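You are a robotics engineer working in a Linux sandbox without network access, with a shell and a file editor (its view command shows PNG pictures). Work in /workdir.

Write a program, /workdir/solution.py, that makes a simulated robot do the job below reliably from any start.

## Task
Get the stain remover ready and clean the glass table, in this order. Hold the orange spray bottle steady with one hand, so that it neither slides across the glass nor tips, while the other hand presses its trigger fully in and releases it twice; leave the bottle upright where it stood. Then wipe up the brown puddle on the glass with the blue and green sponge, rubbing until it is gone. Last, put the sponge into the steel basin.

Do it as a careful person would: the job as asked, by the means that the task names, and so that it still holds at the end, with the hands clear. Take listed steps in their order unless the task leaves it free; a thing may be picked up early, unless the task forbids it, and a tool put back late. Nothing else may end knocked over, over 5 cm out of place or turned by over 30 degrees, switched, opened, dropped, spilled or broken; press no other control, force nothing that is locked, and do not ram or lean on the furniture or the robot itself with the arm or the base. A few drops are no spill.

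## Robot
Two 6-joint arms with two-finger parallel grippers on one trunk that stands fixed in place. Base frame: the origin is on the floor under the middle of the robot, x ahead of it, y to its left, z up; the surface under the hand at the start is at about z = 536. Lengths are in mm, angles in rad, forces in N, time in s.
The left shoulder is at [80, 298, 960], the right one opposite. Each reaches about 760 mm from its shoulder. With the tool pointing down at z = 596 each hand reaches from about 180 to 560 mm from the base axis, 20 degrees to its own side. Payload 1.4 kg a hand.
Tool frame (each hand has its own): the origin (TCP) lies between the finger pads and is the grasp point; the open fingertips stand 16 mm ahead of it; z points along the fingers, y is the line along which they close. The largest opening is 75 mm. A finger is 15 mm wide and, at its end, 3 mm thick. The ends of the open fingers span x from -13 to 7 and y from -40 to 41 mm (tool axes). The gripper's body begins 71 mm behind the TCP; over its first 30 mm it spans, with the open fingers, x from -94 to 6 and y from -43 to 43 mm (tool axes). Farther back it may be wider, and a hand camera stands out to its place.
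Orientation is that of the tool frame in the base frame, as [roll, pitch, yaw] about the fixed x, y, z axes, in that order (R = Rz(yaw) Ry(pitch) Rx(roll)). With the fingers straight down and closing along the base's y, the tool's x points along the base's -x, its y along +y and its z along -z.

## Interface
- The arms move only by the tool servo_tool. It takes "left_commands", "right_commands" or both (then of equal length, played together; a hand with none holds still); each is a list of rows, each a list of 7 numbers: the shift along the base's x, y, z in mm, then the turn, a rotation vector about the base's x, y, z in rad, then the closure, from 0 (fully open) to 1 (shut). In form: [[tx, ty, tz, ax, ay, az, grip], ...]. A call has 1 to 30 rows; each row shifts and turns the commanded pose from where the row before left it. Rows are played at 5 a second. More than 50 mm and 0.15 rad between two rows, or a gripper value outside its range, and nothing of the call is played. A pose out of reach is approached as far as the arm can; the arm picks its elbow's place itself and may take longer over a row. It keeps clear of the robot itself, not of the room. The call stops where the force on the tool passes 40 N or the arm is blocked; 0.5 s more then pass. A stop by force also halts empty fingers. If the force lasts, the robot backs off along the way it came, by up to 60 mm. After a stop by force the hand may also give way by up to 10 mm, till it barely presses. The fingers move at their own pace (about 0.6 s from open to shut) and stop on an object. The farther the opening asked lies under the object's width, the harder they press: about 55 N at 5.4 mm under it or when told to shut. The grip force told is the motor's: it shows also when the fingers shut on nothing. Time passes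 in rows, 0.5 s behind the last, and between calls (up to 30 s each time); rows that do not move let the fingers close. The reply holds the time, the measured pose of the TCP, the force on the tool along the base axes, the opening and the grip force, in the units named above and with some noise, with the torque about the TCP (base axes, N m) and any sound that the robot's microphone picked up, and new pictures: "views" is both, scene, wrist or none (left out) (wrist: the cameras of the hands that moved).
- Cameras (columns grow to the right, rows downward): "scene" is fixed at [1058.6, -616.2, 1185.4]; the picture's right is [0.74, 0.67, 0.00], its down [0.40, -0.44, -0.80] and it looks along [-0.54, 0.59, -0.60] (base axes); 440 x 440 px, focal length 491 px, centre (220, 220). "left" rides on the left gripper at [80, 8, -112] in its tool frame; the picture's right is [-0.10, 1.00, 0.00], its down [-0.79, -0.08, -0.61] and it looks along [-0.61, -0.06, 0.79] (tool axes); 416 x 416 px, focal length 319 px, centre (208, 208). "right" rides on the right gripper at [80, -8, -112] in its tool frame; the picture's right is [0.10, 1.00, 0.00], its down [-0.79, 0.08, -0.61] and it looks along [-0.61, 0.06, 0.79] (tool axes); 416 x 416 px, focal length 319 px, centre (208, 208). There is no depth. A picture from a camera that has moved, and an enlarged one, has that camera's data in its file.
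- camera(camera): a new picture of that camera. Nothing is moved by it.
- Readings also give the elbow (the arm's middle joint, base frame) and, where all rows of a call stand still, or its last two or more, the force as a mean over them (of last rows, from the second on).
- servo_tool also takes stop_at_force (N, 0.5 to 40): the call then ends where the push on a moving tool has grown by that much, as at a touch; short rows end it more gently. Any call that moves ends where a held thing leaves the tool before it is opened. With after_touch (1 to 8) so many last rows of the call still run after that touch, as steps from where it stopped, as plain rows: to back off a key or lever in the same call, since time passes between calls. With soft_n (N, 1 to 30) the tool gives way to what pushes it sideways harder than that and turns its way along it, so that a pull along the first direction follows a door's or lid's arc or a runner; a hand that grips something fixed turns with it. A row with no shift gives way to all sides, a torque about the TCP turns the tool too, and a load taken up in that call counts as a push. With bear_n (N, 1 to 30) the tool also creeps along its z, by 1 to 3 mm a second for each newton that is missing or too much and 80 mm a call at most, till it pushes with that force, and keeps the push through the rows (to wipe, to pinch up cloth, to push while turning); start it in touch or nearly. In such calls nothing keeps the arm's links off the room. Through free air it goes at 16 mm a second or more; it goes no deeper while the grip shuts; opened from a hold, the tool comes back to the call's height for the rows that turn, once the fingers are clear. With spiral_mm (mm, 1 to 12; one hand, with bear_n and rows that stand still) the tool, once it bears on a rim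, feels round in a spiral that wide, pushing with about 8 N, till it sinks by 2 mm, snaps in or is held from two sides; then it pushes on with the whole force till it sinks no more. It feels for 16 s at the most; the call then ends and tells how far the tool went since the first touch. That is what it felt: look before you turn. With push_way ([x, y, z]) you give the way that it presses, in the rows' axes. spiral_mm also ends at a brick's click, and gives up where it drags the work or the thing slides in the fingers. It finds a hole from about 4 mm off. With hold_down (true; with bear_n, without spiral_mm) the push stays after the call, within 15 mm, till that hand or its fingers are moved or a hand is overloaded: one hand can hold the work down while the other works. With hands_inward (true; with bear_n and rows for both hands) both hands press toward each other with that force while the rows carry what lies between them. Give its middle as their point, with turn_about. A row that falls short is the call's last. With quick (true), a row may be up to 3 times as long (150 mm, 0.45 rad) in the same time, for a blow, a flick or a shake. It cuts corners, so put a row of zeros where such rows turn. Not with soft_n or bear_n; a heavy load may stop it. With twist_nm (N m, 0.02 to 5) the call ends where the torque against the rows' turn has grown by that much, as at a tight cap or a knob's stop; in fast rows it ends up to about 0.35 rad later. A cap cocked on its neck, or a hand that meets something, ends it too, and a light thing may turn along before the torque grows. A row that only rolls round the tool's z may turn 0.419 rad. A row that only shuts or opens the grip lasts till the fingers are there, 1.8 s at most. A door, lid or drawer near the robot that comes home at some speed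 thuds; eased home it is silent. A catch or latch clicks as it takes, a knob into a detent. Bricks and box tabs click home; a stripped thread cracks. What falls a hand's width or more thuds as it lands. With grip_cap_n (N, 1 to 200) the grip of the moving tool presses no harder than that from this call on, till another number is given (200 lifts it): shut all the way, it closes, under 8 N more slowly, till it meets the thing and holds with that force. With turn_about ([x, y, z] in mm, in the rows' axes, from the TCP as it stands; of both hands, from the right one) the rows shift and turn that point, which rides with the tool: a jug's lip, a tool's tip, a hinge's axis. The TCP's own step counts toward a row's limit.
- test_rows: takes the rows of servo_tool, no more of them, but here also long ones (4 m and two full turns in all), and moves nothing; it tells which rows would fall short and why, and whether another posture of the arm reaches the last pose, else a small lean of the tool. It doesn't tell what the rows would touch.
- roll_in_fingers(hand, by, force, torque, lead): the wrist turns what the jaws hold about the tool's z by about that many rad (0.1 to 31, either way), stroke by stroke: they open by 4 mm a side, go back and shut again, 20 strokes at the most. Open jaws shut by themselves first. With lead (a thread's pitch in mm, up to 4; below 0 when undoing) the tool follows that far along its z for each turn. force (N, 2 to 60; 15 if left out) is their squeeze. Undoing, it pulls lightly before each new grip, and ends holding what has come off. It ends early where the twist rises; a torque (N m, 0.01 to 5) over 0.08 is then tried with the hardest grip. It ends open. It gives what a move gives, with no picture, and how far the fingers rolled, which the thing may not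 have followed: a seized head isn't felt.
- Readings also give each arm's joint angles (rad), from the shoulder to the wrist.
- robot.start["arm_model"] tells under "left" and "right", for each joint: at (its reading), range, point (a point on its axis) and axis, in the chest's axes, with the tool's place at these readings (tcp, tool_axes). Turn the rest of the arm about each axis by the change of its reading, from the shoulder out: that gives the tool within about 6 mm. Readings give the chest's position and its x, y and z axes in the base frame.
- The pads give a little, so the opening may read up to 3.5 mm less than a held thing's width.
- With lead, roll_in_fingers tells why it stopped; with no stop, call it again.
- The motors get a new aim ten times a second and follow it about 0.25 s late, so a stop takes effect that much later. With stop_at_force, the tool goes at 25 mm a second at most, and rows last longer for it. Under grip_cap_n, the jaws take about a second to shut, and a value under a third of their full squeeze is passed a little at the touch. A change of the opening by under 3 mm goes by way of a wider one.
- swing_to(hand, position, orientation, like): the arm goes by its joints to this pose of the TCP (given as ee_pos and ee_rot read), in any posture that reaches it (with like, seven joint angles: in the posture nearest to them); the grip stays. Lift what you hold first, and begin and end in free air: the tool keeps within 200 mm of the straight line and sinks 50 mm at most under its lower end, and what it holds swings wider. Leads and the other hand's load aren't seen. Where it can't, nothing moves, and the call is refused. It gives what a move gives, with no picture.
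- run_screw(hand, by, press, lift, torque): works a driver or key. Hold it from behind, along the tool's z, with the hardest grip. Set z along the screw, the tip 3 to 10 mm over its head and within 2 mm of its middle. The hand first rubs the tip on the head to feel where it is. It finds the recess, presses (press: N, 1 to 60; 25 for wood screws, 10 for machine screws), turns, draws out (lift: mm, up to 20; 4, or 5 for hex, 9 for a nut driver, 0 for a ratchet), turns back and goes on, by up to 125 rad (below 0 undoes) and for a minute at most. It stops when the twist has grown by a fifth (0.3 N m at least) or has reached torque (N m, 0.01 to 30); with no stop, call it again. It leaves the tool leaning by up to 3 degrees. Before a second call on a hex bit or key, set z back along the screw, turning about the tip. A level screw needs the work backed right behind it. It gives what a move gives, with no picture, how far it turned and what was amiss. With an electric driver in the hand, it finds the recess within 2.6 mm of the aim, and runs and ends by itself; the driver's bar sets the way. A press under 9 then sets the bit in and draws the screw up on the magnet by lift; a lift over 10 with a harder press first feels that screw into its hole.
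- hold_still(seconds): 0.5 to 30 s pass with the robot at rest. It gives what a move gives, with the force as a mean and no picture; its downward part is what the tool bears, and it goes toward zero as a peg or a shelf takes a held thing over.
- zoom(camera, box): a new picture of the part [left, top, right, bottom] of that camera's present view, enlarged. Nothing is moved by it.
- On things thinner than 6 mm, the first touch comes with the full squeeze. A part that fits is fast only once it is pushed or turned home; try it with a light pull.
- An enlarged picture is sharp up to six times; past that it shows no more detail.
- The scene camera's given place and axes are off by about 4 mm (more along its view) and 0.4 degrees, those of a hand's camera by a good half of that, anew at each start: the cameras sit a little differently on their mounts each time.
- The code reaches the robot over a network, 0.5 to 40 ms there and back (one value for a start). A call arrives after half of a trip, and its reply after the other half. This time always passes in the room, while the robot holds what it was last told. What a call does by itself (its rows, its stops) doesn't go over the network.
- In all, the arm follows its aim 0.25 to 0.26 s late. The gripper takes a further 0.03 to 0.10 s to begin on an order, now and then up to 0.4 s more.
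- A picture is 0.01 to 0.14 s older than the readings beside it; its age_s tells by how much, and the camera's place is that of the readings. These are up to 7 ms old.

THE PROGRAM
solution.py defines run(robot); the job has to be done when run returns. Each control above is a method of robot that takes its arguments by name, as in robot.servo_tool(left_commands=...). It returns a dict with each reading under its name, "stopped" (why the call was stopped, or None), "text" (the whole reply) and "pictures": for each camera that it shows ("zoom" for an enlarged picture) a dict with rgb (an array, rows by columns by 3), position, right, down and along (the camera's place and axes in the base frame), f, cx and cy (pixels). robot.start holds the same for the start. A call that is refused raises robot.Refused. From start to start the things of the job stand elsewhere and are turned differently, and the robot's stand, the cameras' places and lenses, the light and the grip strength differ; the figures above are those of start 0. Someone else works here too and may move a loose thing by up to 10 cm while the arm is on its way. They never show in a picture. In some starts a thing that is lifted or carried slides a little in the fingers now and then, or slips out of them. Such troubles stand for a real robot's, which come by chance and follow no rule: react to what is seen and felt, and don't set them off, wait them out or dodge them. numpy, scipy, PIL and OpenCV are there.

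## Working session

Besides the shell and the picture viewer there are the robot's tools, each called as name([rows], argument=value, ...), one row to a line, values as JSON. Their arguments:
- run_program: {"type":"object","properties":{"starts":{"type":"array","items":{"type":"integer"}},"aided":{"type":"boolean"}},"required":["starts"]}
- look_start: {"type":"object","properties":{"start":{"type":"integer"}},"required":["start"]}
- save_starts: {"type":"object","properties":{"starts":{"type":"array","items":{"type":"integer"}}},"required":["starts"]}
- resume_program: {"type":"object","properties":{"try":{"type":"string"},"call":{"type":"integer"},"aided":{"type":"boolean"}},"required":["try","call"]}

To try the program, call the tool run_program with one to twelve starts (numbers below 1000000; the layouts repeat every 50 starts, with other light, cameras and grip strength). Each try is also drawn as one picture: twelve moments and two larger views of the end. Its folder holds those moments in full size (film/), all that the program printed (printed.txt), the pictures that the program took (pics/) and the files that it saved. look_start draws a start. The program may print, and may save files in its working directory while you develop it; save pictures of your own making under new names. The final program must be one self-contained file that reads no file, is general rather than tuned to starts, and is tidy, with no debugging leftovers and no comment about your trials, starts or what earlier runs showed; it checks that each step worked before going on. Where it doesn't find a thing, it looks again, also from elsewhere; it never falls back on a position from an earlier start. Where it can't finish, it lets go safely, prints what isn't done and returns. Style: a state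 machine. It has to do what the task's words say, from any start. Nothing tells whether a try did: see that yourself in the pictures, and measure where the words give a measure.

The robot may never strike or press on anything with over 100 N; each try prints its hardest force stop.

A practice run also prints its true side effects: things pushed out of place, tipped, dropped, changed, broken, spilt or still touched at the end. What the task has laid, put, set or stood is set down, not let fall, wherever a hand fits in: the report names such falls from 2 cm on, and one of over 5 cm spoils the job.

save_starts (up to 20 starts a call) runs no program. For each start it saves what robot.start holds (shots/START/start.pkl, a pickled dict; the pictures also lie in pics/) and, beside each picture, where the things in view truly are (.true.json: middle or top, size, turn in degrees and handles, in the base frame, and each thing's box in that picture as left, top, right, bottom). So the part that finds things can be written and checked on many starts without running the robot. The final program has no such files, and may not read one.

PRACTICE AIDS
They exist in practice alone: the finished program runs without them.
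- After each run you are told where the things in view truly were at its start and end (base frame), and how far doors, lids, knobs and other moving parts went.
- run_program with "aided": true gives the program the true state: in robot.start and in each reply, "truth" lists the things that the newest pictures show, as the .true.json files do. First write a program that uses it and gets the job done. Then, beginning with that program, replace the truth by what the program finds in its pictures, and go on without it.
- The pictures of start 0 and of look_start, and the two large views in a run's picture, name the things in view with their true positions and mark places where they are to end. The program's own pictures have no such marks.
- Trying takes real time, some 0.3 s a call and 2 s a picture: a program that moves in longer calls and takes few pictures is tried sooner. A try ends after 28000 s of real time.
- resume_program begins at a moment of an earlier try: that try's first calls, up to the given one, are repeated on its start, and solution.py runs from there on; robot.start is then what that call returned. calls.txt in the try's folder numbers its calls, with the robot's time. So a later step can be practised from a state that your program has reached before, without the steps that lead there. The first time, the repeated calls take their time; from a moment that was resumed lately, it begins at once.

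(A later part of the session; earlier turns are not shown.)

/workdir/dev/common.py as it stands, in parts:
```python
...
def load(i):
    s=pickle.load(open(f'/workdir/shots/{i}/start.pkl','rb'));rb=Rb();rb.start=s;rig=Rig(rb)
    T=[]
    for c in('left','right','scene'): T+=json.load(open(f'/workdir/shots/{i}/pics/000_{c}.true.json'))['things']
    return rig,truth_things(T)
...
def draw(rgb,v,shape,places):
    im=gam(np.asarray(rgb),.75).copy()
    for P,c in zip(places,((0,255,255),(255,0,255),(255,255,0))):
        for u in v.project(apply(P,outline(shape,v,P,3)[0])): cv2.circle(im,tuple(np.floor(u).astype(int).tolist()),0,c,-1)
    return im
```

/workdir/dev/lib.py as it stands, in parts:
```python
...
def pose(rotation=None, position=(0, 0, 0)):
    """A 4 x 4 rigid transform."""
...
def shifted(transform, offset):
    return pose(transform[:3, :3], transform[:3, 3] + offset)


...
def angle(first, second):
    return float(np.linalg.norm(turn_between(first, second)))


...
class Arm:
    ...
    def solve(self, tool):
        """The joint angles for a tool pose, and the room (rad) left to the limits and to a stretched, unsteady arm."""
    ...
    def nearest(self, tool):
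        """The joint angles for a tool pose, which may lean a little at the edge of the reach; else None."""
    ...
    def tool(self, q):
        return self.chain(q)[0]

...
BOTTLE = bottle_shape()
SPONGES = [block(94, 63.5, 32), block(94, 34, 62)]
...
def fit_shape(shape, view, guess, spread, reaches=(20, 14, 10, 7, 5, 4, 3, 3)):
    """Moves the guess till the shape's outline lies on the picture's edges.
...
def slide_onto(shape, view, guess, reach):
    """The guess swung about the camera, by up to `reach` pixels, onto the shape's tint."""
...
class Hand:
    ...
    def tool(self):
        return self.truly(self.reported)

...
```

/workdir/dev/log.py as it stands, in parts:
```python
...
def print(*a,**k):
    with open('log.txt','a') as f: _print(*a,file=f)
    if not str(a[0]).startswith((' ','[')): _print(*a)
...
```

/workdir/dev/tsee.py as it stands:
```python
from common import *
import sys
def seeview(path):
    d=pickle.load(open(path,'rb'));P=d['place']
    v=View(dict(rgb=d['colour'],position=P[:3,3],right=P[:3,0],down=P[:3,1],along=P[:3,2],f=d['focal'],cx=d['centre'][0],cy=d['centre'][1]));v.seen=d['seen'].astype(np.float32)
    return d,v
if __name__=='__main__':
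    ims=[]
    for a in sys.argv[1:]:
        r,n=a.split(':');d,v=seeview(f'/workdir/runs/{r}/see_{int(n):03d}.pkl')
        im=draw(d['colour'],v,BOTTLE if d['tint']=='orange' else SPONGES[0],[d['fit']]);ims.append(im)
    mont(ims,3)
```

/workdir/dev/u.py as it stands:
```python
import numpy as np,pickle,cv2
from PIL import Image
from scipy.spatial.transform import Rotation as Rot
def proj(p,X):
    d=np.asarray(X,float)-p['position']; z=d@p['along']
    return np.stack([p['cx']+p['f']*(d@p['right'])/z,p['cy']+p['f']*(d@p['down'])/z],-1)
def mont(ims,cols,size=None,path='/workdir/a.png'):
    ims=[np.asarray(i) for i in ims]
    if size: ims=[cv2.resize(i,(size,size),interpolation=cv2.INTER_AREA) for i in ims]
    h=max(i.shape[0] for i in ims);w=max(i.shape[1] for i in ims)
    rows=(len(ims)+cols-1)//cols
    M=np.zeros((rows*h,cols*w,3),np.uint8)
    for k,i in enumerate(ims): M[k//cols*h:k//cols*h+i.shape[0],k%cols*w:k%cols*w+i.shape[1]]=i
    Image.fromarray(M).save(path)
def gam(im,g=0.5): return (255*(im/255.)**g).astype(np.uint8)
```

View /workdir/a.png

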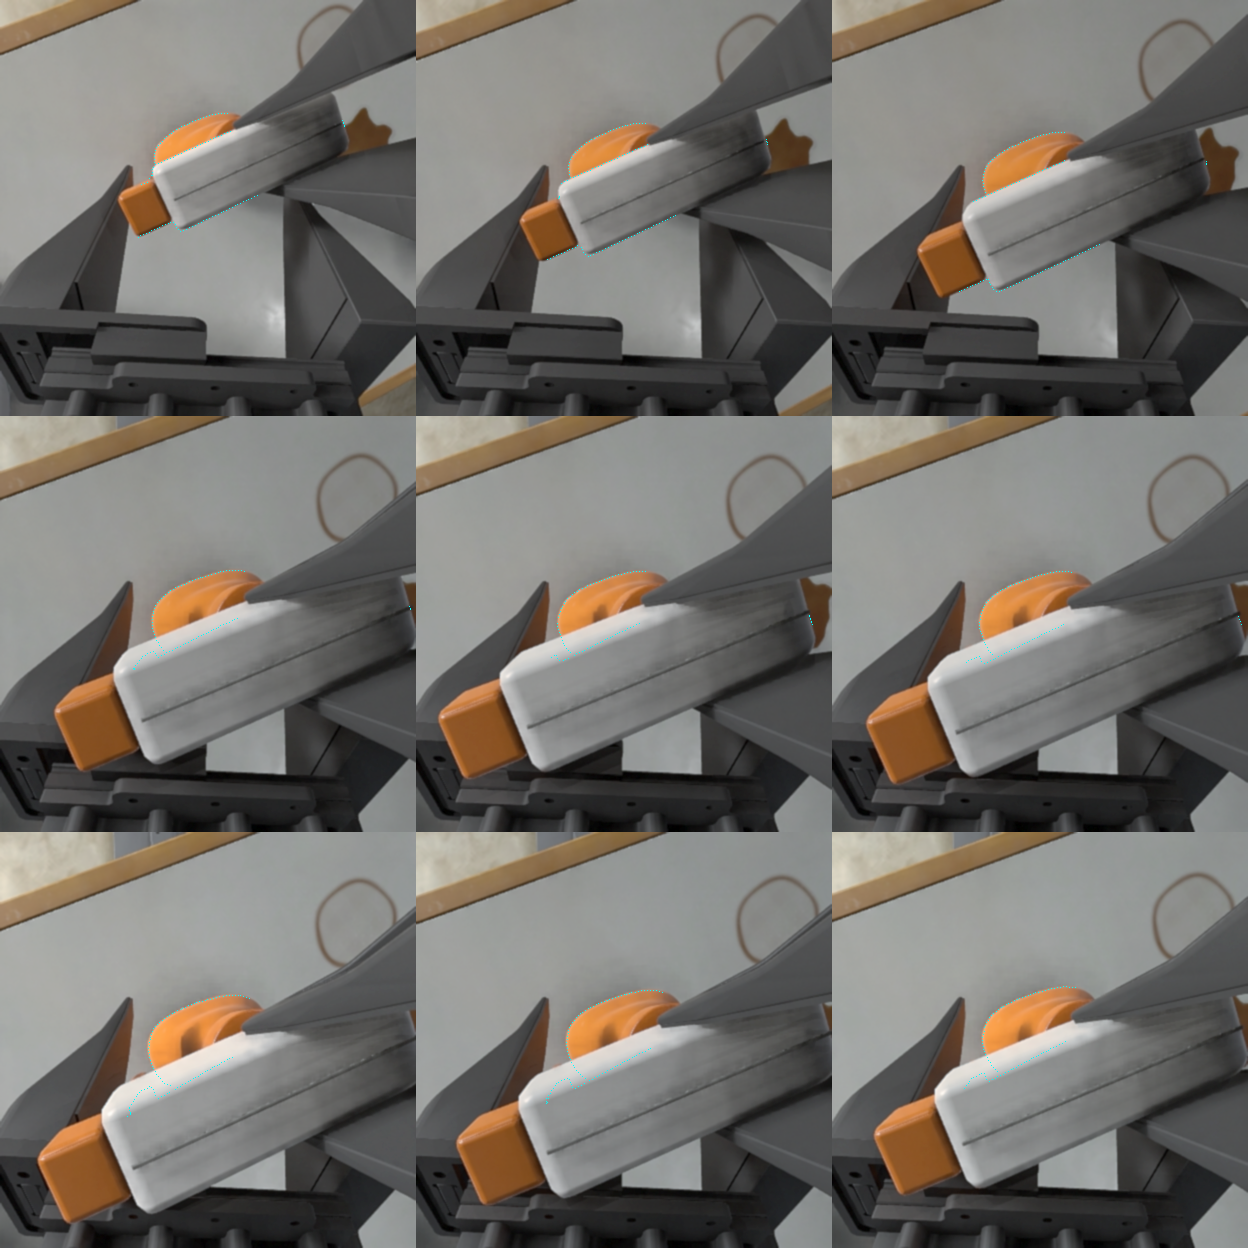

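```bash
cd /workdir/dev; cat > tlow.py <<'E'
from tsee import *
import glob
np.set_printoptions(precision=1)
rows=[]
for f in sorted(glob.glob('/workdir/runs/0[5-7]*_start*/see_*.pkl')):
    if int(f.split('/')[3][:3])<57: continue
    d=pickle.load(open(f,'rb'))
    if not d['roughly']: rows.append((d['score'],f,d['tint']))
s=np.array([r[0] for r in rows]);print(len(s),np.histogram(s,[0,.45,.55,.65,.7,.75,.8,.85,.9,1.01])[0])
for sc,f,t in rows:
    if sc<0.8:
        d,v=seeview(f);sh=BOTTLE if t=='orange' else SPONGES[0];g=d['guess']
        o=[fit_shape(sh,v,g,np.array([3,3,3,.02,.02,.02]),(12,8,5,4,3,3)),fit_shape(sh,v,g,np.array([3,3,3,.02,.02,.02]),(28,20,14,10,7,5,4,3,3)),fit_shape(sh,v,g,np.array([12,12,12,.06,.06,.08]))]
        e=np.linalg.inv(d['fit'])@v.place
        print(f[14:-4],t[:2],'eye',e[:3,3],*[f"{x[1]:.2f} {(np.linalg.inv(x[0])@d['tool'])[:3,3]}" for x in o])
E
python3 tlow.py
```

```text
1233 [  5   7   7   6  25  55 166 281 681]
057_start124/see_027 or eye [-40.5  -7.3 382.6] 0.55 [ 22.8   1.1 253.4] 0.55 [ 22.9   1.1 253.3] 0.56 [ 22.9   1.2 251.9]
057_start124/see_033 or eye [-44.5  -7.1 344.8] 0.60 [ 17.3   0.8 215.1] 0.60 [ 17.3   0.8 215.2] 0.60 [ 17.3   0.8 215.2]
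057_start124/see_054 or eye [ -0.3  60.1 286.3] 0.72 [ 14.6   5.  157.3] 0.71 [ 14.6   5.  157.3] 0.69 [ 14.3   5.9 156.1]
057_start124/see_056 or eye [ -0.6  60.1 287. ] 0.72 [ 14.    5.1 157.8] 0.72 [ 13.9   5.  157.7] 0.69 [ 13.9   6.  157.1]
057_start124/see_060 or eye [  0.8  54.8 286.6] 0.66 [ 15.6   3.3 156.1] 0.66 [ 15.6   3.3 156.1] 0.67 [ 15.    3.1 153.9]
057_start124/see_064 or eye [  0.2  54.  287.7] 0.70 [ 14.6   3.2 156.7] 0.70 [ 14.6   3.2 156.8] 0.69 [ 14.2   1.9 155. ]
057_start165/see_040 or eye [ 52.9 101.6 295. ] 0.77 [ 22.6  35.8 174.9] 0.77 [ 22.5  35.8 174.8] 0.77 [ 22.7  35.9 174.8]
057_start165/see_043 or eye [ 47.   83.5 287.9] 0.78 [ 20.   15.6 168.2] 0.79 [ 20.   15.6 168.2] 0.81 [ 19.8  14.6 168. ]
058_start151/see_026 or eye [136.6   8.3 332.5] 0.79 [ 22.   -1.3 250.9] 0.79 [ 22.   -1.3 250.9] 0.78 [ 22.4  -1.3 251. ]
058_start171/see_045 or eye [-17.  110.6 297.1] 0.74 [ 10.3  40.1 183.1] 0.74 [ 10.4  40.1 183. ] 0.74 [ 10.5  40.1 183. ]
058_start171/see_049 or eye [-13.3  97.  290.6] 0.74 [ 13.6  25.4 177.2] 0.74 [ 13.6  25.3 177.2] 0.74 [ 13.6  25.4 177.2]
058_start171/see_054 or eye [-12.4  78.  281. ] 0.72 [ 16.3   5.5 168.3] 0.71 [ 16.4   5.6 168.3] 0.82 [ 16.8   4.6 168.5]
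058_start171/see_145 bl eye [-124.1   -5.7   83.5] 0.37 [-1.   4.6 29.8] 0.49 [-4.3  8.4 29.3] 0.50 [-4.6  7.4 29.1]
058_start174/see_026 or eye [-34.   -1.9 383.8] 0.42 [ 23.8   1.  256.6] 0.42 [ 23.8   1.  256.7] 0.41 [ 25.1   0.8 257.2]
058_start177/see_056 or eye [ 10.9 -13.4 293.3] 0.71 [ 17.   -1.9 156.3] 0.84 [ 18.1  -1.8 156.7] 0.84 [ 18.4  -1.8 156.3]
062_start171/see_043 or eye [-16.9 110.3 297.5] 0.73 [ 11.   40.  183.6] 0.73 [ 11.   40.  183.5] 0.73 [ 10.9  40.  183.6]
062_start171/see_046 or eye [-15.4  96.9 289.3] 0.73 [ 11.9  24.3 176.6] 0.73 [ 11.9  24.3 176.6] 0.79 [ 11.6  23.2 175.6]
062_start171/see_050 or eye [-13.6  78.  278.4] 0.72 [ 14.9   5.3 166. ] 0.71 [ 14.9   5.3 166. ] 0.85 [ 15.3   4.3 166.1]
062_start221/see_048 or eye [-32.8 110.8 295.8] 0.75 [  9.8  38.3 185.2] 0.75 [  9.8  38.4 185.3] 0.75 [  9.5  38.2 185. ]
062_start221/see_052 or eye [-30.3  97.6 289.7] 0.73 [ 12.7  25.4 179.3] 0.72 [ 12.7  25.4 179.3] 0.70 [ 12.3  25.1 178.6]
062_start221/see_056 or eye [-28.7  77.5 279.8] 0.70 [ 14.5   4.8 169.5] 0.70 [ 14.5   4.8 169.5] 0.80 [ 14.8   4.5 169.8]
062_start221/see_143 or eye [ 19.6 -71.7 282.6] 0.78 [ 15.4   4.  166.7] 0.78 [ 15.4   4.  166.7] 0.78 [ 15.4   4.1 166.7]
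062_start224/see_026 or eye [-29.4  -7.2 380.2] 0.60 [ 24.2   0.7 254.5] 0.60 [ 24.3   0.7 254.5] 0.61 [ 24.3   0.7 254.4]
062_start224/see_029 or eye [-37.6  -8.  338.9] 0.57 [ 17.2  -0.8 213. ] 0.57 [ 17.2  -0.8 213. ] 0.56 [ 17.2  -0.8 212.4]
062_start224/see_032 or eye [-37.8  -7.1 341.2] 0.53 [ 17.   0. 215.] 0.54 [ 17.    0.  214.9] 0.41 [  7.4   0.1 212.5]
062_start224/see_049 or eye [ -4.7  74.8 296.1] 0.77 [ 11.3  22.4 171.6] 0.77 [ 11.3  22.4 171.7] 0.67 [ 11.   22.8 171.3]
062_start224/see_054 or eye [ -1.5  53.6 282.1] 0.76 [ 13.9   2.9 156.7] 0.76 [ 13.9   2.9 156.7] 0.72 [ 13.6   3.5 155.7]
062_start224/see_058 or eye [  1.5  50.7 280.5] 0.64 [ 15.6   3.1 153.5] 0.64 [ 15.6   3.1 153.5] 0.65 [ 15.1   3.  151.7]
062_start224/see_062 or eye [ -0.6  53.2 284.1] 0.67 [ 14.    2.1 158.5] 0.67 [ 14.1   2.1 158.6] 0.67 [ 14.1   2.1 158.6]
063_start167/see_052 or eye [ 68.6 169.4 123.6] 0.78 [ 27.3  44.  157.8] 0.78 [ 27.3  44.  157.7] 0.81 [ 27.7  48.1 160. ]
063_start224/see_107 or eye [ 59.4 104.7  72.8] 0.78 [  8.5  -2.9 139.9] 0.77 [  8.6  -2.9 139.9] 0.78 [  8.4  -3.2 140. ]
064_start103/see_048 or eye [ -1.4 110.1 294.9] 0.77 [ 17.6  39.  181.4] 0.77 [ 17.6  39.1 181.5] 0.77 [ 17.6  39.  181.5]
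064_start103/see_051 or eye [ -5.2  94.2 287.4] 0.77 [ 15.2  21.1 175.5] 0.76 [ 15.2  21.2 175.5] 0.77 [ 15.2  21.1 175.4]
064_start115/see_048 or eye [ 49.8  97.7 289.1] 0.78 [ 26.1  31.5 173. ] 0.78 [ 26.1  31.5 173. ] 0.78 [ 26.5  31.5 172.8]
064_start115/see_055 or eye [ 43.   83.6 285.5] 0.79 [ 20.5  16.1 170. ] 0.79 [ 20.5  16.1 170. ] 0.79 [ 20.5  16.2 170.1]
064_start177/see_110 or eye [-44.8  -4.4 379.6] 0.75 [ 14.3   1.4 253.1] 0.75 [ 14.3   1.4 253. ] 0.76 [ 15.3   1.4 251.9]
064_start177/see_129 or eye [-12.8 -67.4 323.3] 0.71 [ 12.6 -35.4 191.8] 0.71 [ 12.7 -35.3 191.8] 0.71 [ 12.4 -35.4 191.7]
064_start177/see_136 or eye [-11.4 -52.7 310.1] 0.78 [ 13.6 -18.4 179.1] 0.78 [ 13.6 -18.5 179.1] 0.76 [ 12.9 -18.8 178.3]
064_start177/see_140 or eye [ -9.1 -36.  295.3] 0.79 [ 14.5  -1.7 164. ] 0.79 [ 14.4  -1.7 164. ] 0.79 [ 14.2  -1.9 163.9]
064_start177/see_152 or eye [ -5.7 -33.  294.2] 0.76 [ 17.6  -2.5 162.2] 0.76 [ 17.6  -2.5 162.1] 0.76 [ 17.4  -2.8 161.9]
064_start177/see_157 or eye [ -9.4 -33.8 295.6] 0.79 [ 15.1  -2.3 163.7] 0.79 [ 15.1  -2.3 163.7] 0.79 [ 15.1  -2.4 163.9]
064_start177/see_161 or eye [ -9.6 -33.2 297.3] 0.79 [ 15.1  -1.3 165.5] 0.79 [ 15.1  -1.3 165.5] 0.79 [ 15.1  -1.3 165.6]
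064_start221/see_046 or eye [-34.1 110.7 293.7] 0.76 [  6.5  37.9 182.6] 0.76 [  6.5  37.9 182.6] 0.76 [  6.3  37.9 182.5]
064_start221/see_050 or eye [-31.8  95.5 287.3] 0.71 [ 10.8  23.5 176.6] 0.72 [ 10.8  23.5 176.6] 0.69 [ 10.7  23.4 176.4]
064_start221/see_052 or eye [-28.9  78.8 278.3] 0.69 [ 14.    5.5 168.5] 0.69 [ 14.    5.5 168.5] 0.72 [ 14.    5.3 168.4]
064_start221/see_058 or eye [-27.9  75.3 280.9] 0.71 [ 14.8   3.3 170.1] 0.71 [ 14.8   3.3 170.1] 0.81 [ 15.    3.2 170.5]
064_start221/see_073 or eye [-27.9  73.9 280.2] 0.77 [ 13.8   2.6 168.8] 0.77 [ 13.8   2.6 168.7] 0.77 [ 13.8   2.6 168.7]
064_start224/see_064 or eye [ 59.2 102.8  72.3] 0.76 [  8.   -4.5 139.4] 0.76 [  7.9  -4.6 139.5] 0.76 [  7.9  -4.6 139.5]
064_start224/see_067 or eye [ 58.6 101.3  73. ] 0.78 [  8.3  -6.1 141.2] 0.78 [  8.2  -6.1 141.2] 0.78 [  8.2  -6.2 141.4]
066_start100/see_054 or eye [-17.  112.  296.1] 0.80 [ 11.2  42.2 182.5] 0.80 [ 11.3  42.1 182.4] 0.79 [ 11.2  42.4 182.5]
066_start100/see_061 or eye [-17.5  76.7 275.6] 0.80 [ 12.9   4.4 164.1] 0.80 [ 12.9   4.4 164.1] 0.87 [ 12.9   3.4 163.8]
066_start101/see_026 or eye [134.    8.4 331.5] 0.79 [ 21.7  -0.4 252. ] 0.79 [ 21.7  -0.4 252. ] 0.79 [ 21.5  -0.5 251.5]
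066_start102/see_056 or eye [-41.4  87.3 291.9] 0.79 [  9.5  24.4 180.8] 0.79 [  9.5  24.4 180.9] 0.79 [  9.5  24.5 181. ]
066_start267/see_115 or eye [-66.1  24.9 370.7] 0.07 [ 17.9   3.2 256.8] 0.56 [ 23.   -9.9 256.2] 0.89 [ 20.6  -6.2 265. ]
067_start102/see_042 or eye [-46.8 103.8 295. ] 0.79 [  5.5  40.  184.9] 0.79 [  5.5  40.  184.9] 0.79 [  5.6  40.  184.8]
067_start102/see_044 or eye [-42.7  88.7 289.6] 0.79 [  8.2  24.8 179. ] 0.78 [  8.3  24.8 179. ] 0.79 [  8.3  24.8 179.1]
067_start102/see_046 or eye [-37.   68.4 281.1] 0.79 [ 13.1   5.  169.5] 0.79 [ 12.9   5.2 169.6] 0.80 [ 13.2   5.  169.6]
067_start102/see_067 or eye [-37.1  66.9 278.7] 0.79 [ 13.4   3.6 167.1] 0.79 [ 13.4   3.6 167. ] 0.79 [ 13.5   3.6 167. ]
067_start221/see_044 or eye [-32.2 112.  296.2] 0.75 [ 10.2  39.6 185.4] 0.73 [ 10.3  39.6 185.4] 0.74 [ 10.   39.7 185.4]
067_start221/see_047 or eye [-31.6  96.2 286. ] 0.72 [  9.1  23.7 174.6] 0.71 [  9.1  23.8 174.6] 0.71 [  8.9  23.5 174.3]
067_start221/see_049 or eye [-28.7  77.9 279.9] 0.70 [ 14.2   4.8 169.7] 0.70 [ 14.2   4.8 169.7] 0.72 [ 14.3   4.6 169.7]
067_start221/see_064 or eye [-25.5  75.8 280.4] 0.70 [ 14.4   3.9 168.3] 0.69 [ 14.4   3.9 168.3] 0.75 [ 14.8   3.5 168.7]
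067_start317/see_053 or eye [ 68.2 122.7  97.4] 0.79 [ 12.9   6.9 145.4] 0.80 [ 12.9   6.8 145.4] 0.82 [ 13.2   7.9 145.6]
067_start367/see_072 or eye [ 74.9 123.5 103.9] 0.78 [ 17.7   6.3 149.4] 0.78 [ 17.8   6.3 149.3] 0.77 [ 17.7   6.3 149.6]
067_start367/see_075 or eye [ 72.6 122.9 101.2] 0.79 [ 14.3   6.7 146.6] 0.79 [ 14.3   6.7 146.7] 0.80 [ 14.4   6.9 146.6]
068_start171/see_043 or eye [-32.6 112.3 293.2] 0.73 [  9.   41.1 184.1] 0.73 [  9.   41.1 184.1] 0.74 [  8.5  40.9 184. ]
068_start171/see_049 or eye [-29.8  94.5 286.1] 0.71 [ 11.5  23.2 176.8] 0.71 [ 11.4  23.2 176.8] 0.70 [ 11.3  23.1 176.6]
068_start171/see_055 or eye [-28.4  75.6 275.7] 0.70 [ 12.7   3.7 166.8] 0.70 [ 12.7   3.7 166.8] 0.71 [ 12.8   3.5 166.8]
068_start171/see_059 or eye [-28.3  74.4 277.7] 0.65 [ 13.5   3.6 168.1] 0.64 [ 13.5   3.7 168.2] 0.64 [ 13.5   3.7 168.1]
068_start171/see_064 or eye [-24.4  74.3 279.8] 0.71 [ 15.7   3.1 170.3] 0.71 [ 15.6   3.1 170.2] 0.76 [ 16.    2.9 170.8]
068_start171/see_147 bl eye [-128.6   -6.6   79.9] 0.42 [-4.8  2.6 24.9] 0.98 [-1.   4.6 31.5] 0.98 [-1.   4.6 31.5]
068_start400/see_041 or eye [-18.9 110.3 300.6] 0.78 [ 10.2  41.  180.4] 0.78 [ 10.2  41.1 180.5] 0.78 [  9.9  41.1 180.5]
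068_start400/see_045 or eye [-19.4  95.6 293.6] 0.78 [ 11.8  24.6 175.1] 0.78 [ 11.8  24.6 175.1] 0.83 [ 10.7  23.6 174. ]
068_start400/see_047 or eye [-18.6  76.2 284.5] 0.77 [ 14.2   5.2 166.3] 0.76 [ 14.2   5.2 166.3] 0.84 [ 13.9   4.4 166.2]
068_start401/see_026 or eye [134.5   6.2 330.4] 0.77 [ 21.9  -1.7 251.2] 0.77 [ 21.8  -1.7 251.1] 0.77 [ 22.2  -1.6 251.3]
068_start405/see_057 or eye [ 64.5 105.7  67.7] 0.81 [ 15.8  -0.7 149. ] 0.80 [ 15.7  -0.7 149.1] 0.80 [ 15.8  -0.5 148.6]
068_start407/see_136 bl eye [-160.8   -7.    55.9] 0.78 [-25.4  -0.4  22.5] 0.78 [-25.4  -0.4  22.5] 0.77 [-25.6  -0.4  22.6]
068_start421/see_048 or eye [-30.7  90.9 308.8] 0.76 [ 10.4  37.2 190.9] 0.75 [ 10.4  37.1 190.8] 0.76 [ 10.3  37.2 190.9]
068_start421/see_050 or eye [-27.9  75.7 300.9] 0.65 [ 12.5  21.6 182.9] 0.65 [ 12.6  21.6 182.9] 0.65 [ 12.7  21.6 183. ]
068_start421/see_055 or eye [-26.6  57.  286.9] 0.63 [ 13.5   3.  168.4] 0.63 [ 13.5   3.1 168.4] 0.65 [ 13.5   3.1 168.5]
068_start421/see_060 or eye [-23.   56.1 289.1] 0.63 [ 16.9   2.9 170.3] 0.63 [ 16.9   2.9 170.3] 0.63 [ 17.    2.7 170.3]
068_start421/see_065 or eye [-27.6  56.  287.1] 0.65 [ 13.7   2.1 168.9] 0.65 [ 13.7   2.2 168.9] 0.64 [ 13.7   1.7 168.6]
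069_start414/see_090 bl eye [-139.5    6.1   58.8] 0.77 [-5.3 -0.4 23.2] 0.77 [-5.3 -0.4 23.2] 0.76 [-5.2 -0.4 23.1]
069_start415/see_044 or eye [ 51.   97.8 290.2] 0.78 [ 23.7  33.3 174.8] 0.78 [ 23.7  33.3 174.9] 0.77 [ 23.9  33.2 174.7]
069_start415/see_048 or eye [ 43.   83.7 286.3] 0.78 [ 18.2  18.  171.1] 0.78 [ 18.2  18.  171.1] 0.78 [ 18.1  18.  171.2]
069_start467/see_058 or eye [ 70.7 118.1 100.5] 0.78 [ 15.6   5.6 145.7] 0.78 [ 15.5   5.5 145.8] 0.78 [ 15.7   6.1 145.5]
069_start467/see_062 or eye [ 72.2 120.6 103.4] 0.78 [ 17.7   7.2 147.6] 0.78 [ 17.6   7.2 147.6] 0.78 [ 17.7   7.6 147.5]
069_start467/see_065 or eye [ 70.1 119.  101.7] 0.77 [ 14.6   6.3 147. ] 0.77 [ 14.6   6.4 146.9] 0.77 [ 14.6   6.6 146.9]
070_start521/see_045 or eye [-21.9 110.6 303.5] 0.74 [ 11.1  41.3 183.9] 0.73 [ 11.1  41.3 183.9] 0.74 [ 11.1  41.3 183.9]
070_start521/see_048 or eye [-19.3  97.  294.3] 0.75 [ 11.6  25.4 175.5] 0.75 [ 11.6  25.4 175.4] 0.75 [ 11.7  25.4 175.4]
070_start521/see_050 or eye [-16.5  78.  285.4] 0.71 [ 15.7   5.2 167.4] 0.71 [ 15.7   5.2 167.4] 0.83 [ 16.1   4.3 167.6]
070_start521/see_054 or eye [-17.9  73.4 286.3] 0.70 [ 15.    3.3 166.9] 0.70 [ 15.    3.4 167. ] 0.77 [ 15.4   2.5 167.4]
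070_start524/see_027 or eye [-56.5  -6.1 366.5] 0.56 [ 19.3   2.7 254.7] 0.56 [ 19.3   2.7 254.7] 0.56 [ 19.4   2.7 254.6]
070_start525/see_043 or eye [-151.4    9.8  144.5] 0.77 [-26.    1.6 204.1] 0.77 [-26.1   1.6 204.1] 0.87 [-40.5   1.1 200.3]
070_start525/see_046 or eye [-152.1    9.4  146.3] 0.79 [-27.2   0.8 206.8] 0.79 [-27.1   0.8 206.9] 0.91 [-42.1   0.2 203. ]
070_start525/see_159 bl eye [-125.6  -11.1  132.7] 0.71 [-15.2  -0.8  55.2] 0.71 [-15.2  -0.8  55.2] 0.71 [-14.6  -0.8  55.3]
070_start525/see_167 bl eye [-110.3  -20.9  104. ] 0.09 [-5.3 -1.1 21.1] 0.09 [-5.3 -1.1 21.1] 0.09 [-5.3 -1.1 21.1]
070_start527/see_061 or eye [ 27.5 -28.3 288.3] 0.48 [ 10.4  -9.2 147.9] 0.78 [ 10.4  -6.4 147.5] 0.76 [ 10.9  -6.4 147.5]
070_start527/see_067 or eye [ 23.1 -29.2 287.2] 0.46 [  4.6  -8.3 147.3] 0.78 [  4.2  -4.9 146.5] 0.78 [  4.4  -5.  146.4]
070_start527/see_073 or eye [ 24.3 -29.6 285.9] 0.48 [  7.2  -9.8 145.7] 0.78 [  7.2  -6.4 145.3] 0.77 [  7.3  -6.5 145.2]
070_start527/see_077 or eye [ 25.4 -32.3 282.6] 0.47 [  6.4 -14.2 142.3] 0.78 [  6.7 -10.4 144.6] 0.79 [  7.  -10.5 144.7]
070_start527/see_085 or eye [ 24.9 -31.7 284.9] 0.45 [  8.2 -12.  144.7] 0.78 [  8.2  -8.2 146.4] 0.76 [  8.9  -8.1 144.6]
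070_start527/see_090 or eye [ 24.7 -30.4 286.5] 0.46 [  8.5 -10.2 146.4] 0.78 [  8.8  -6.6 145.7] 0.76 [  9.5  -6.6 145.9]
070_start550/see_041 or eye [-18.7 111.1 294.7] 0.80 [ 10.2  41.7 180.5] 0.80 [ 10.2  41.8 180.6] 0.79 [  9.9  42.  180.7]
070_start550/see_046 or eye [-16.4  94.9 289.1] 0.78 [ 12.3  24.5 176. ] 0.79 [ 12.4  24.4 175.9] 0.79 [ 12.3  24.5 176. ]
```

```bash
cd /workdir/dev; cat > tlow2.py <<'E'
from tsee import *
import glob,sys
from multiprocessing import Pool
np.set_printoptions(precision=1)
def one(f):
    d,v=seeview(f)
    if d['roughly']: return None
    sh=BOTTLE if d['tint']=='orange' else SPONGES[0];g=d['guess']
    if d['tint']!='orange' and d['score']>0.9 and abs(fit_shape(sh,v,d['fit'],np.array([1,1,1,.01,.01,.01]),(3,))[1]-d['score'])>0.2: sh=SPONGES[1]
    W=np.array([12,12,12,.06,.06,.08])
    o=[(d['fit'],d['score']),fit_shape(sh,v,g,np.array([3,3,3,.02,.02,.02]),(28,20,14,10,7,5,4,3,3)),fit_shape(sh,v,g,W),fit_shape(sh,v,slide_onto(sh,v,g,70),W)]
    return f,d['tint'],[x[1] for x in o],[(np.linalg.inv(x[0])@d['tool'])[:3,3] for x in o]
F=[f for f in sorted(glob.glob('/workdir/runs/0[6-7]*_start*/see_*.pkl')) if int(f.split('/')[3][:3])>=66]
cv2.setNumThreads(1)
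with Pool(2) as p: R=[r for r in p.map(one,F,8) if r]
print(len(R))
for f,t,s,p in R:
    k=int(np.argmax([-1,s[1]+.06,s[2],s[3]]))
    if np.linalg.norm(p[k]-p[0])>1.2 or s[1]<s[0]-.03: print(f[14:-4],t[:2],k,np.round(s,2).tolist(),*p)
E
time OMP_NUM_THREADS=1 OPENBLAS_NUM_THREADS=1 python3 tlow2.py
```

```text
641
066_start267/see_115 or 2 [0.07, 0.56, 0.89, 0.89] [ 17.8   3.1 256.7] [ 23.   -9.9 256.2] [ 20.6  -6.2 265. ] [ 20.4  -6.2 264.9]
067_start102/see_028 or 1 [0.97, 0.96, 0.92, 0.92] [ -9.2  -0.7 210.8] [-10.5  -0.6 210.7] [ -7.5  -0.5 210.8] [ -7.3  -0.5 210.8]
068_start171/see_064 or 1 [0.76, 0.71, 0.76, 0.76] [ 15.7   2.8 170.2] [ 15.6   3.1 170.2] [ 16.    2.9 170.8] [ 15.9   2.9 170.8]
068_start171/see_068 or 1 [0.8, 0.75, 0.74, 0.74] [ 14.6   2.9 170.1] [ 14.6   3.2 170.4] [ 14.6   3.1 170.5] [ 14.7   3.1 170.5]
068_start171/see_147 bl 1 [0.41, 0.98, 0.98, 0.98] [-6.   2.1 24.8] [-1.   4.6 31.5] [-1.   4.6 31.5] [-1.   4.6 31.5]
068_start400/see_052 or 1 [0.85, 0.81, 0.86, 0.85] [ 16.3   2.7 169.7] [ 16.3   2.8 169.7] [ 16.5   2.2 169.5] [ 16.5   2.1 169.4]
068_start421/see_050 or 1 [0.72, 0.65, 0.65, 0.66] [ 12.5  21.4 182.7] [ 12.6  21.6 182.9] [ 12.7  21.6 183. ] [ 12.7  21.5 183. ]
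069_start412/see_033 or 1 [0.93, 0.9, 0.93, 0.92] [-10.7  -1.5 212. ] [-10.7  -1.5 212. ] [-11.5  -1.5 212.1] [-11.3  -1.5 212. ]
069_start415/see_057 or 1 [0.84, 0.81, 0.81, 0.81] [ 12.3  -3.6 162. ] [ 12.3  -3.6 162. ] [ 12.2  -3.5 162.1] [ 12.2  -3.5 162. ]
069_start415/see_063 or 1 [0.86, 0.81, 0.81, 0.81] [ 14.6  -4.2 160.8] [ 14.5  -4.2 160.9] [ 14.5  -4.1 160.9] [ 14.5  -4.1 160.9]
070_start525/see_043 or 2 [0.76, 0.77, 0.87, 0.87] [-26.1   1.6 204.1] [-26.1   1.6 204.1] [-40.5   1.1 200.3] [-39.4   1.1 201.5]
070_start525/see_046 or 2 [0.79, 0.79, 0.91, 0.91] [-27.2   0.8 206.8] [-27.1   0.8 206.9] [-42.1   0.2 203. ] [-41.8   0.2 203.1]
070_start525/see_167 bl 3 [0.35, 0.09, 0.09, 0.35] [-16.9 -35.3   6.3] [-5.3 -1.1 21.1] [-5.3 -1.1 21.1] [-15.9 -35.5   7.3]
070_start527/see_061 or 1 [0.47, 0.78, 0.76, 0.77] [ 10.3  -9.3 147.9] [ 10.4  -6.4 147.5] [ 10.9  -6.4 147.5] [ 10.9  -6.4 147.6]
070_start527/see_067 or 1 [0.46, 0.78, 0.78, 0.78] [  4.6  -8.4 147.3] [  4.2  -4.9 146.5] [  4.4  -5.  146.4] [  4.5  -5.  146.5]
070_start527/see_073 or 1 [0.49, 0.78, 0.77, 0.77] [  7.2  -9.6 145.7] [  7.2  -6.4 145.3] [  7.3  -6.5 145.2] [  7.3  -6.5 145.2]
070_start527/see_077 or 1 [0.47, 0.78, 0.79, 0.78] [  6.4 -14.2 142.3] [  6.7 -10.4 144.6] [  7.  -10.5 144.7] [  6.9 -10.5 145.4]
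070_start527/see_085 or 1 [0.46, 0.78, 0.76, 0.76] [  8.1 -12.1 144.6] [  8.2  -8.2 146.4] [  8.9  -8.1 144.6] [  8.9  -8.1 144.6]
070_start527/see_090 or 1 [0.46, 0.78, 0.76, 0.77] [  8.5 -10.2 146.2] [  8.8  -6.6 145.7] [  9.5  -6.6 145.9] [  9.3  -6.6 145.9]
070_start550/see_051 or 2 [0.8, 0.79, 0.86, 0.86] [ 14.6   4.6 166.5] [ 14.6   4.9 166.5] [ 15.    3.5 165.9] [ 15.    3.6 165.9]
real	2m0.208s
user	3m53.964s
sys	0m2.463s
```

```bash
cd /workdir; sed -n 22,36p runs/070_start525/log.txt | cut -c1-200; cd dev; cat > t1.py <<'E'
from tsee import *
ims=[]
for n in (35,40,43,46):
    import os
    f=f'/workdir/runs/070_start525/see_{n:03d}.pkl'
    if not os.path.exists(f): continue
    d,v=seeview(f);p,s=fit_shape(BOTTLE,v,d['guess'],np.array([12,12,12,.06,.06,.08]))
    ims.append(cv2.resize(draw(d['colour'],v,BOTTLE,[d['fit'],p]),None,fx=1.4,fy=1.4))
mont(ims[-3:],3)
E
ls ../runs/070_start525/see_0[34]*; python3 t1.py
```

```text
     [33] fit orange 224 scene [ 209.3 -167.1] 0.33
     [34] fit orange 224 scene [ 258.  -269.2] 0.35
     [35] see left orange [0.54, 0.8] c0.84 d[ -1.5 -11.4  17.1] r[-2.4 -2.  -2.4] rel[-152.4    5.8  151.5] sh[0. 0. 0.] tw[0. 0. 0.]
[35] t=42 take_hold
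     home left [-26.9   0.  207.1] z [0.98, 0.0, -0.17]  room0.43 gap79
     [38] see left orange [0.78, 0.79] c0.88 d[-8.1 -3.   5.7] r[-0.9 -1.3  0.5] rel[-76.5   9.1 212.5] sh[-3.6  7.7 -8.6] tw[2.4 2.  2.4]
     [40] see left orange [0.82] c0.90 d[-1.3  1.2  0.4] r[ 0.2 -0.1  0.3] rel[-65.3   0.6 213.5] sh[-3.6  7.7 -8.6] tw[2.4 2.  2.4]
     [43] see left orange [0.76] c0.86 d[-1.1  0.3  2.4] r[ 0.2  0.  -0.1] rel[-26.1   1.6 204.1] sh[-3.6  7.7 -8.6] tw[2.4 2.  2.4]
     [46] see left orange [0.79] c0.87 d[-0.  -0.1 -0.2] r[ 0.1  0.1 -0.2] rel[-27.2   0.8 206.8] sh[-3.6  7.7 -8.6] tw[2.4 2.  2.4]
     miss [ 0.4  0.8 -0.2] [ 0.  -0.4  0.2]
    holder left 23.9 45.5
[49] t=59 reach_trigger
     [50] see right orange [0.81, 0.81] c0.63 d[0.1 1.7 0.1] r[-0.4  0.5  0.7] rel[   6.3 -136.8  135.8] sh[-2.4  5.9 11.9] tw[ 0.8 -2.6  1.3]
     [54] see right orange [0.95, 0.96] c0.91 d[ 3.9 -5.2 -4.9] r[-2.1  0.7  0.3] rel[ 16.  -60.6 166.4] sh[-3.5  5.5 10.3] tw[ 1.2 -3.2  0.6]
     home right [ 15.6  -7.8 149.8] z [-0.12, 0.95, -0.28] (-1, 16,  7, -0) m 3.9 room0.38 gap8
../runs/070_start525/see_035.pkl
../runs/070_start525/see_038.pkl
../runs/070_start525/see_040.pkl
../runs/070_start525/see_043.pkl
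../runs/070_start525/see_046.pkl
```

View /workdir/a.png

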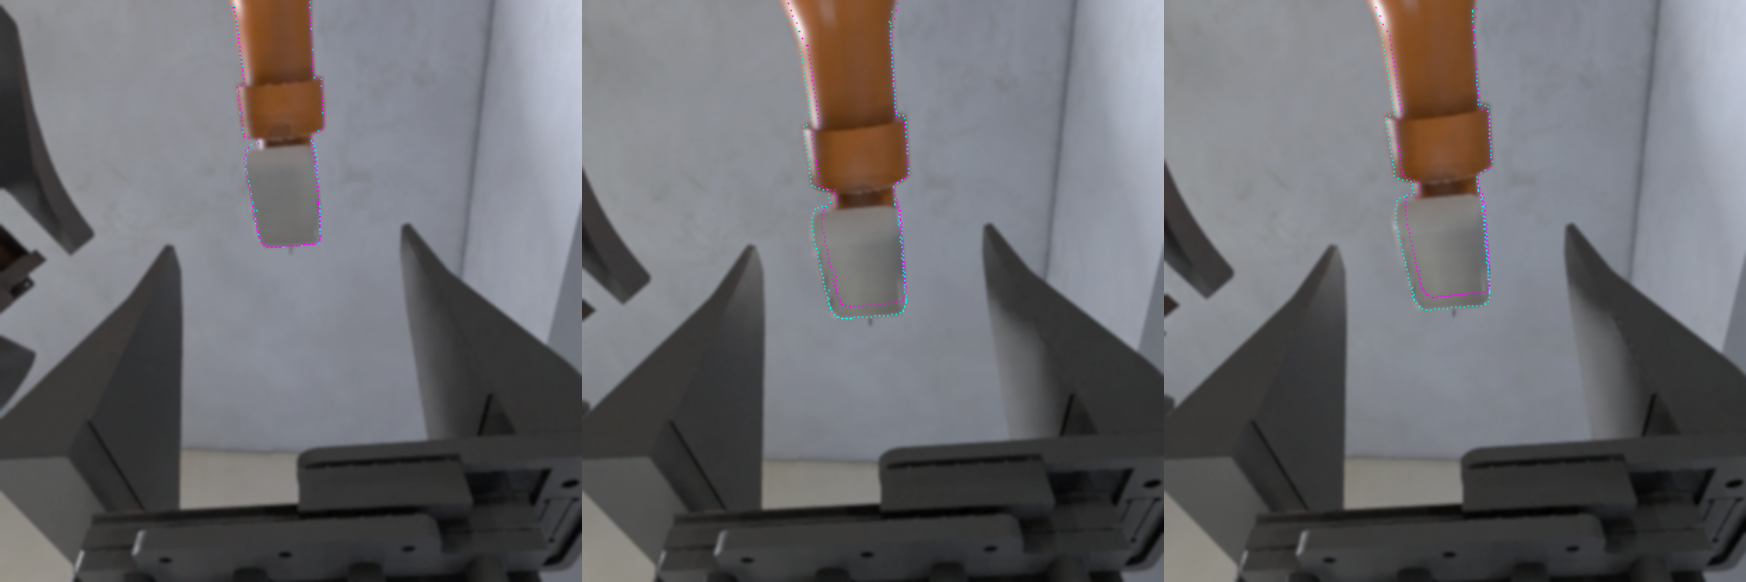

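```bash
cd /workdir; sed -n '/^11[0-9]\b/p' runs/070_start527/calls.txt | cut -c1-400; awk '$1>=96 && $1<=109' runs/070_start527/moves.txt | cut -c1-290; cd dev; cat > t1.py <<'E'
from common import *
np.set_printoptions(precision=3)
rig,th=load(27);h=rig.right;print(h.arm.low,h.arm.high)
P=pose(Rotation.from_euler('xyz',[3.048,-0.553,3.11]).as_matrix(),[388.9,-105.5,687.3])
print(h.arm.solve(P))
off=-55*P[:3,2]
for k in range(1,7):
    T=shifted(P,off*k/6);q=h.arm.nearest(T);print(h.arm.solve(T),q,None if q is None else (h.arm.tool(q)[:3,3]-T[:3,3],angle(h.arm.tool(q),T)))
E
python3 t1.py
```

```text
110 107.2 s camera
111 107.2 s zoom
112 108.1 s camera
113 108.2 s zoom
114 108.5 s camera
115 108.5 s zoom
116 109.2 s camera
117 109.3 s zoom
118 114.8 s test_rows
119 118.3 s servo_tool
96 right 6 sum [32.8 -8.4 52.9] [ 1.  -5.3 -2.2] from [ 387.2 -105.4  685.1] pos [393.7, -109.1, 709.1] rot [3.066, -0.548, 3.082] q [0.358, 1.511, 0.0, 0.632, 1.48, 1.286, 0.37] F [2.7, 1.3, -4.7] 74.6 0.1 
102 left 2 sum [ 30.6 -41.1  55.7] [-10.3  -9.2  -2.6] from [360.2 -53.9 691.1] pos [391.0, -97.4, 749.3] rot [3.098, 1.026, 1.86] q [0.777, 0.855, 0.0, 2.004, -0.695, 1.187, -0.274] F [-2.4, 1.9, 1.4] 23.5 53.8 
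103 left 3 sum [0. 0. 0.] [0. 0. 0.] from [390.8 -95.  746.8] pos [379.9, -103.6, 749.0] rot [-3.141, 1.028, 1.864] q [0.791, 0.855, 0.0, 2.004, -0.689, 1.159, -0.267] F [-3.0, -0.5, 0.5] 74.2 0.0 
104 left 6 sum [-27.4  36.3  33.8] [-1.2  0.3 -2.3] from [390.8 -95.  746.8] pos [363.1, -59.8, 776.1] rot [-3.135, 1.026, 1.876] q [0.742, 0.679, 0.0, 2.22, -0.714, 1.122, -0.291] F [1.7, -2.9, -3.8] 74.6 0.0 
106 left 23 sum [-31.9 390.1 123.7] [33.7 49.1 69.8] from [363.6 -58.8 780.4] pos [329.6, 329.1, 900.1] rot [-3.135, 0.0, -3.142] q [-0.096, 0.211, 0.0, 1.913, 1.019, 1.564, -0.096] F [1.7, -0.3, -2.5] 74.6 0.0 
109 right 24 sum [ -64.5 -222.4  192.2] [ -8.2 -31.3  -2.9] from [ 393.7 -109.1  709.1] pos [329.5, -330.0, 918.4] rot [3.133, -0.023, 3.133] q [-0.099, 0.213, 0.0, 1.84, 1.112, 1.564, -0.091] F [5.1, 1.0, 1.0] 74.6 0.1 
[-2.583 -1.536  0.035 -1.536  0.035 -2.059] [3.019 2.059 3.054 1.536 3.107 2.059]
(array([0.369, 1.572, 0.601, 1.453, 1.277, 0.354]), np.float64(0.05358292802246695))
(array([0.363, 1.588, 0.533, 1.505, 1.279, 0.349]), np.float64(0.025328223810425356)) [0.363 1.581 0.547 1.496 1.279 0.35 ] (array([-0.013, -0.004,  0.   ]), 0.0024220024666450064)
(array([0.358, 1.618, 0.44 , 1.571, 1.282, 0.344]), np.float64(-0.034717027083426055)) [0.357 1.557 0.558 1.496 1.281 0.349] (array([-0.097, -0.028, -0.001]), 0.017603511846570954)
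(array([0.353, 1.7  , 0.24 , 1.69 , 1.284, 0.339]), np.float64(-0.15402148293725726)) [0.351 1.533 0.567 1.496 1.283 0.349] (array([-0.184, -0.051, -0.007]), 0.03344902507416013)
(array([0.347, 1.684, 0.24 , 1.707, 1.287, 0.334]), np.float64(-0.17112330537968523)) [0.345 1.509 0.575 1.496 1.284 0.349] (array([-0.275, -0.075, -0.018]), 0.049937650488136136)
(array([0.342, 1.668, 0.24 , 1.724, 1.289, 0.33 ]), np.float64(-0.187994749515616)) [0.339 1.486 0.582 1.496 1.286 0.35 ] (array([-0.368, -0.097, -0.032]), 0.06704893458310127)
(array([0.337, 1.653, 0.24 , 1.741, 1.291, 0.325]), np.float64(-0.20463217741834372)) [0.333 1.464 0.587 1.496 1.287 0.35 ] (array([-0.464, -0.12 , -0.051]), 0.08476281164657018)
```

```bash
cd /workdir; grep -h "servo_tool .*out of reach" runs/0[4-7]*/log.txt | cut -c1-260 | tail -20; grep -l "Setback" runs/06[6-9]*/log.txt runs/07*/log.txt | xargs grep Setback
```

```text
   ! text 64 servo_tool right hand out of reach, approached as far as the arm can: row 5 (row 5: the arm would meet the other arm; short by 6.0 mm and 0.0 rad)
   ! text 96 servo_tool right hand out of reach, approached as far as the arm can: row 3 (row 3: joint 4 at its end (1 is at the shoulder); short by 10.0 mm and 0.017 rad)
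runs/066_start267/log.txt:Setback while working the trigger: the trigger did not go fully in
runs/066_start267/log.txt:Setback while taking hold of the bottle: the left hand does not see the orange thing where it was
runs/066_start267/log.txt:Setback while working the trigger: the trigger did not go fully in
runs/066_start267/log.txt:Setback while taking hold of the bottle: the left hand does not see the orange thing where it was
runs/068_start171/log.txt:Setback while picking up the sponge: the right hand does not see the blue-green thing where it was
runs/070_start524/log.txt:Setback while reaching for the trigger: the left arm has no free route
runs/070_start525/log.txt:Setback while picking up the sponge: the right hand does not see the blue-green thing where it was
runs/070_start527/log.txt:Setback while letting go of the bottle: the right arm fell short
```

```bash
cd /workdir; ls shots | sort -n | tr '\n' ' '; sed -n 28,62p src/30_vision.py; cd dev; cat u.py; python3 - <<'E'
from common import *
ims=[gam(np.array(Image.open(f'/workdir/runs/070_start525/pics/{n}.png').convert('RGB')),.8) for n in ('008_scene','204_scene','205_zoom','019_right','202_scene','203_zoom')]
mont([cv2.resize(i,(440,440)) for i in ims],3)
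E
```

```text
0 1 2 3 4 5 6 7 8 9 10 11 12 13 14 15 16 17 18 19 20 21 22 23 24 25 26 27 28 29     def ray(self, pixel):
        return np.append((pixel - self.centre) / self.focal, 1.0) @ self.axes

    def on_level(self, point, height):
        """Where the line of sight through this point meets the height."""
        ray = point - self.origin
        return self.origin + ray * (height - self.origin[2]) / ray[2]

    def would_show(self, points, balls):
        pixels = self.project(points)
        return ((pixels > 12) & (pixels < self.size - 12)).all(1) & unblocked(self.origin, points, balls)


class View(Camera):
    """One picture, less its colour cast, with its camera; `seen` is zero where something known hides the room."""

    def __init__(self, picture, cast=1.0, fixed=False):
        super().__init__(picture)
        self.fixed = fixed
        raw = cv2.GaussianBlur(np.asarray(picture["rgb"], np.float32), (0, 0), 0.8)
        overexposed = ramp(raw.max(2, keepdims=True), 190, 245)
        self.colour = raw / np.float32(cast) ** (1 - overexposed)
        self.seen = np.ones(self.colour.shape[:2], np.float32)
        red, green, blue = cv2.split(self.colour)
        self.tints = {
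            "orange": ramp(excess(red, green), 0.10, 0.22),
            "blue-green": ramp(excess(np.maximum(green, blue), red), 0.09, 0.20),
            "dark": 4 * ramp(-np.log(red + green + blue + 30), -7.0, -3.4),
        }

    def shows(self, points):
        return (self.sample(self.seen, self.project(points)) > 0.99) & (self.depth(points) > 20)

    def sample(self, image, pixels):
        """The image at these pixels (any array of pairs); zero outside it."""
import numpy as np,pickle,cv2
from PIL import Image
from scipy.spatial.transform import Rotation as Rot
def proj(p,X):
    d=np.asarray(X,float)-p['position']; z=d@p['along']
    return np.stack([p['cx']+p['f']*(d@p['right'])/z,p['cy']+p['f']*(d@p['down'])/z],-1)
def mont(ims,cols,size=None,path='/workdir/a.png'):
    ims=[np.asarray(i) for i in ims]
    if size: ims=[cv2.resize(i,(size,size),interpolation=cv2.INTER_AREA) for i in ims]
    h=max(i.shape[0] for i in ims);w=max(i.shape[1] for i in ims)
    rows=(len(ims)+cols-1)//cols
    M=np.zeros((rows*h,cols*w,3),np.uint8)
    for k,i in enumerate(ims): M[k//cols*h:k//cols*h+i.shape[0],k%cols*w:k%cols*w+i.shape[1]]=i
    Image.fromarray(M).save(path)
def gam(im,g=0.5): return (255*(im/255.)**g).astype(np.uint8)
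```

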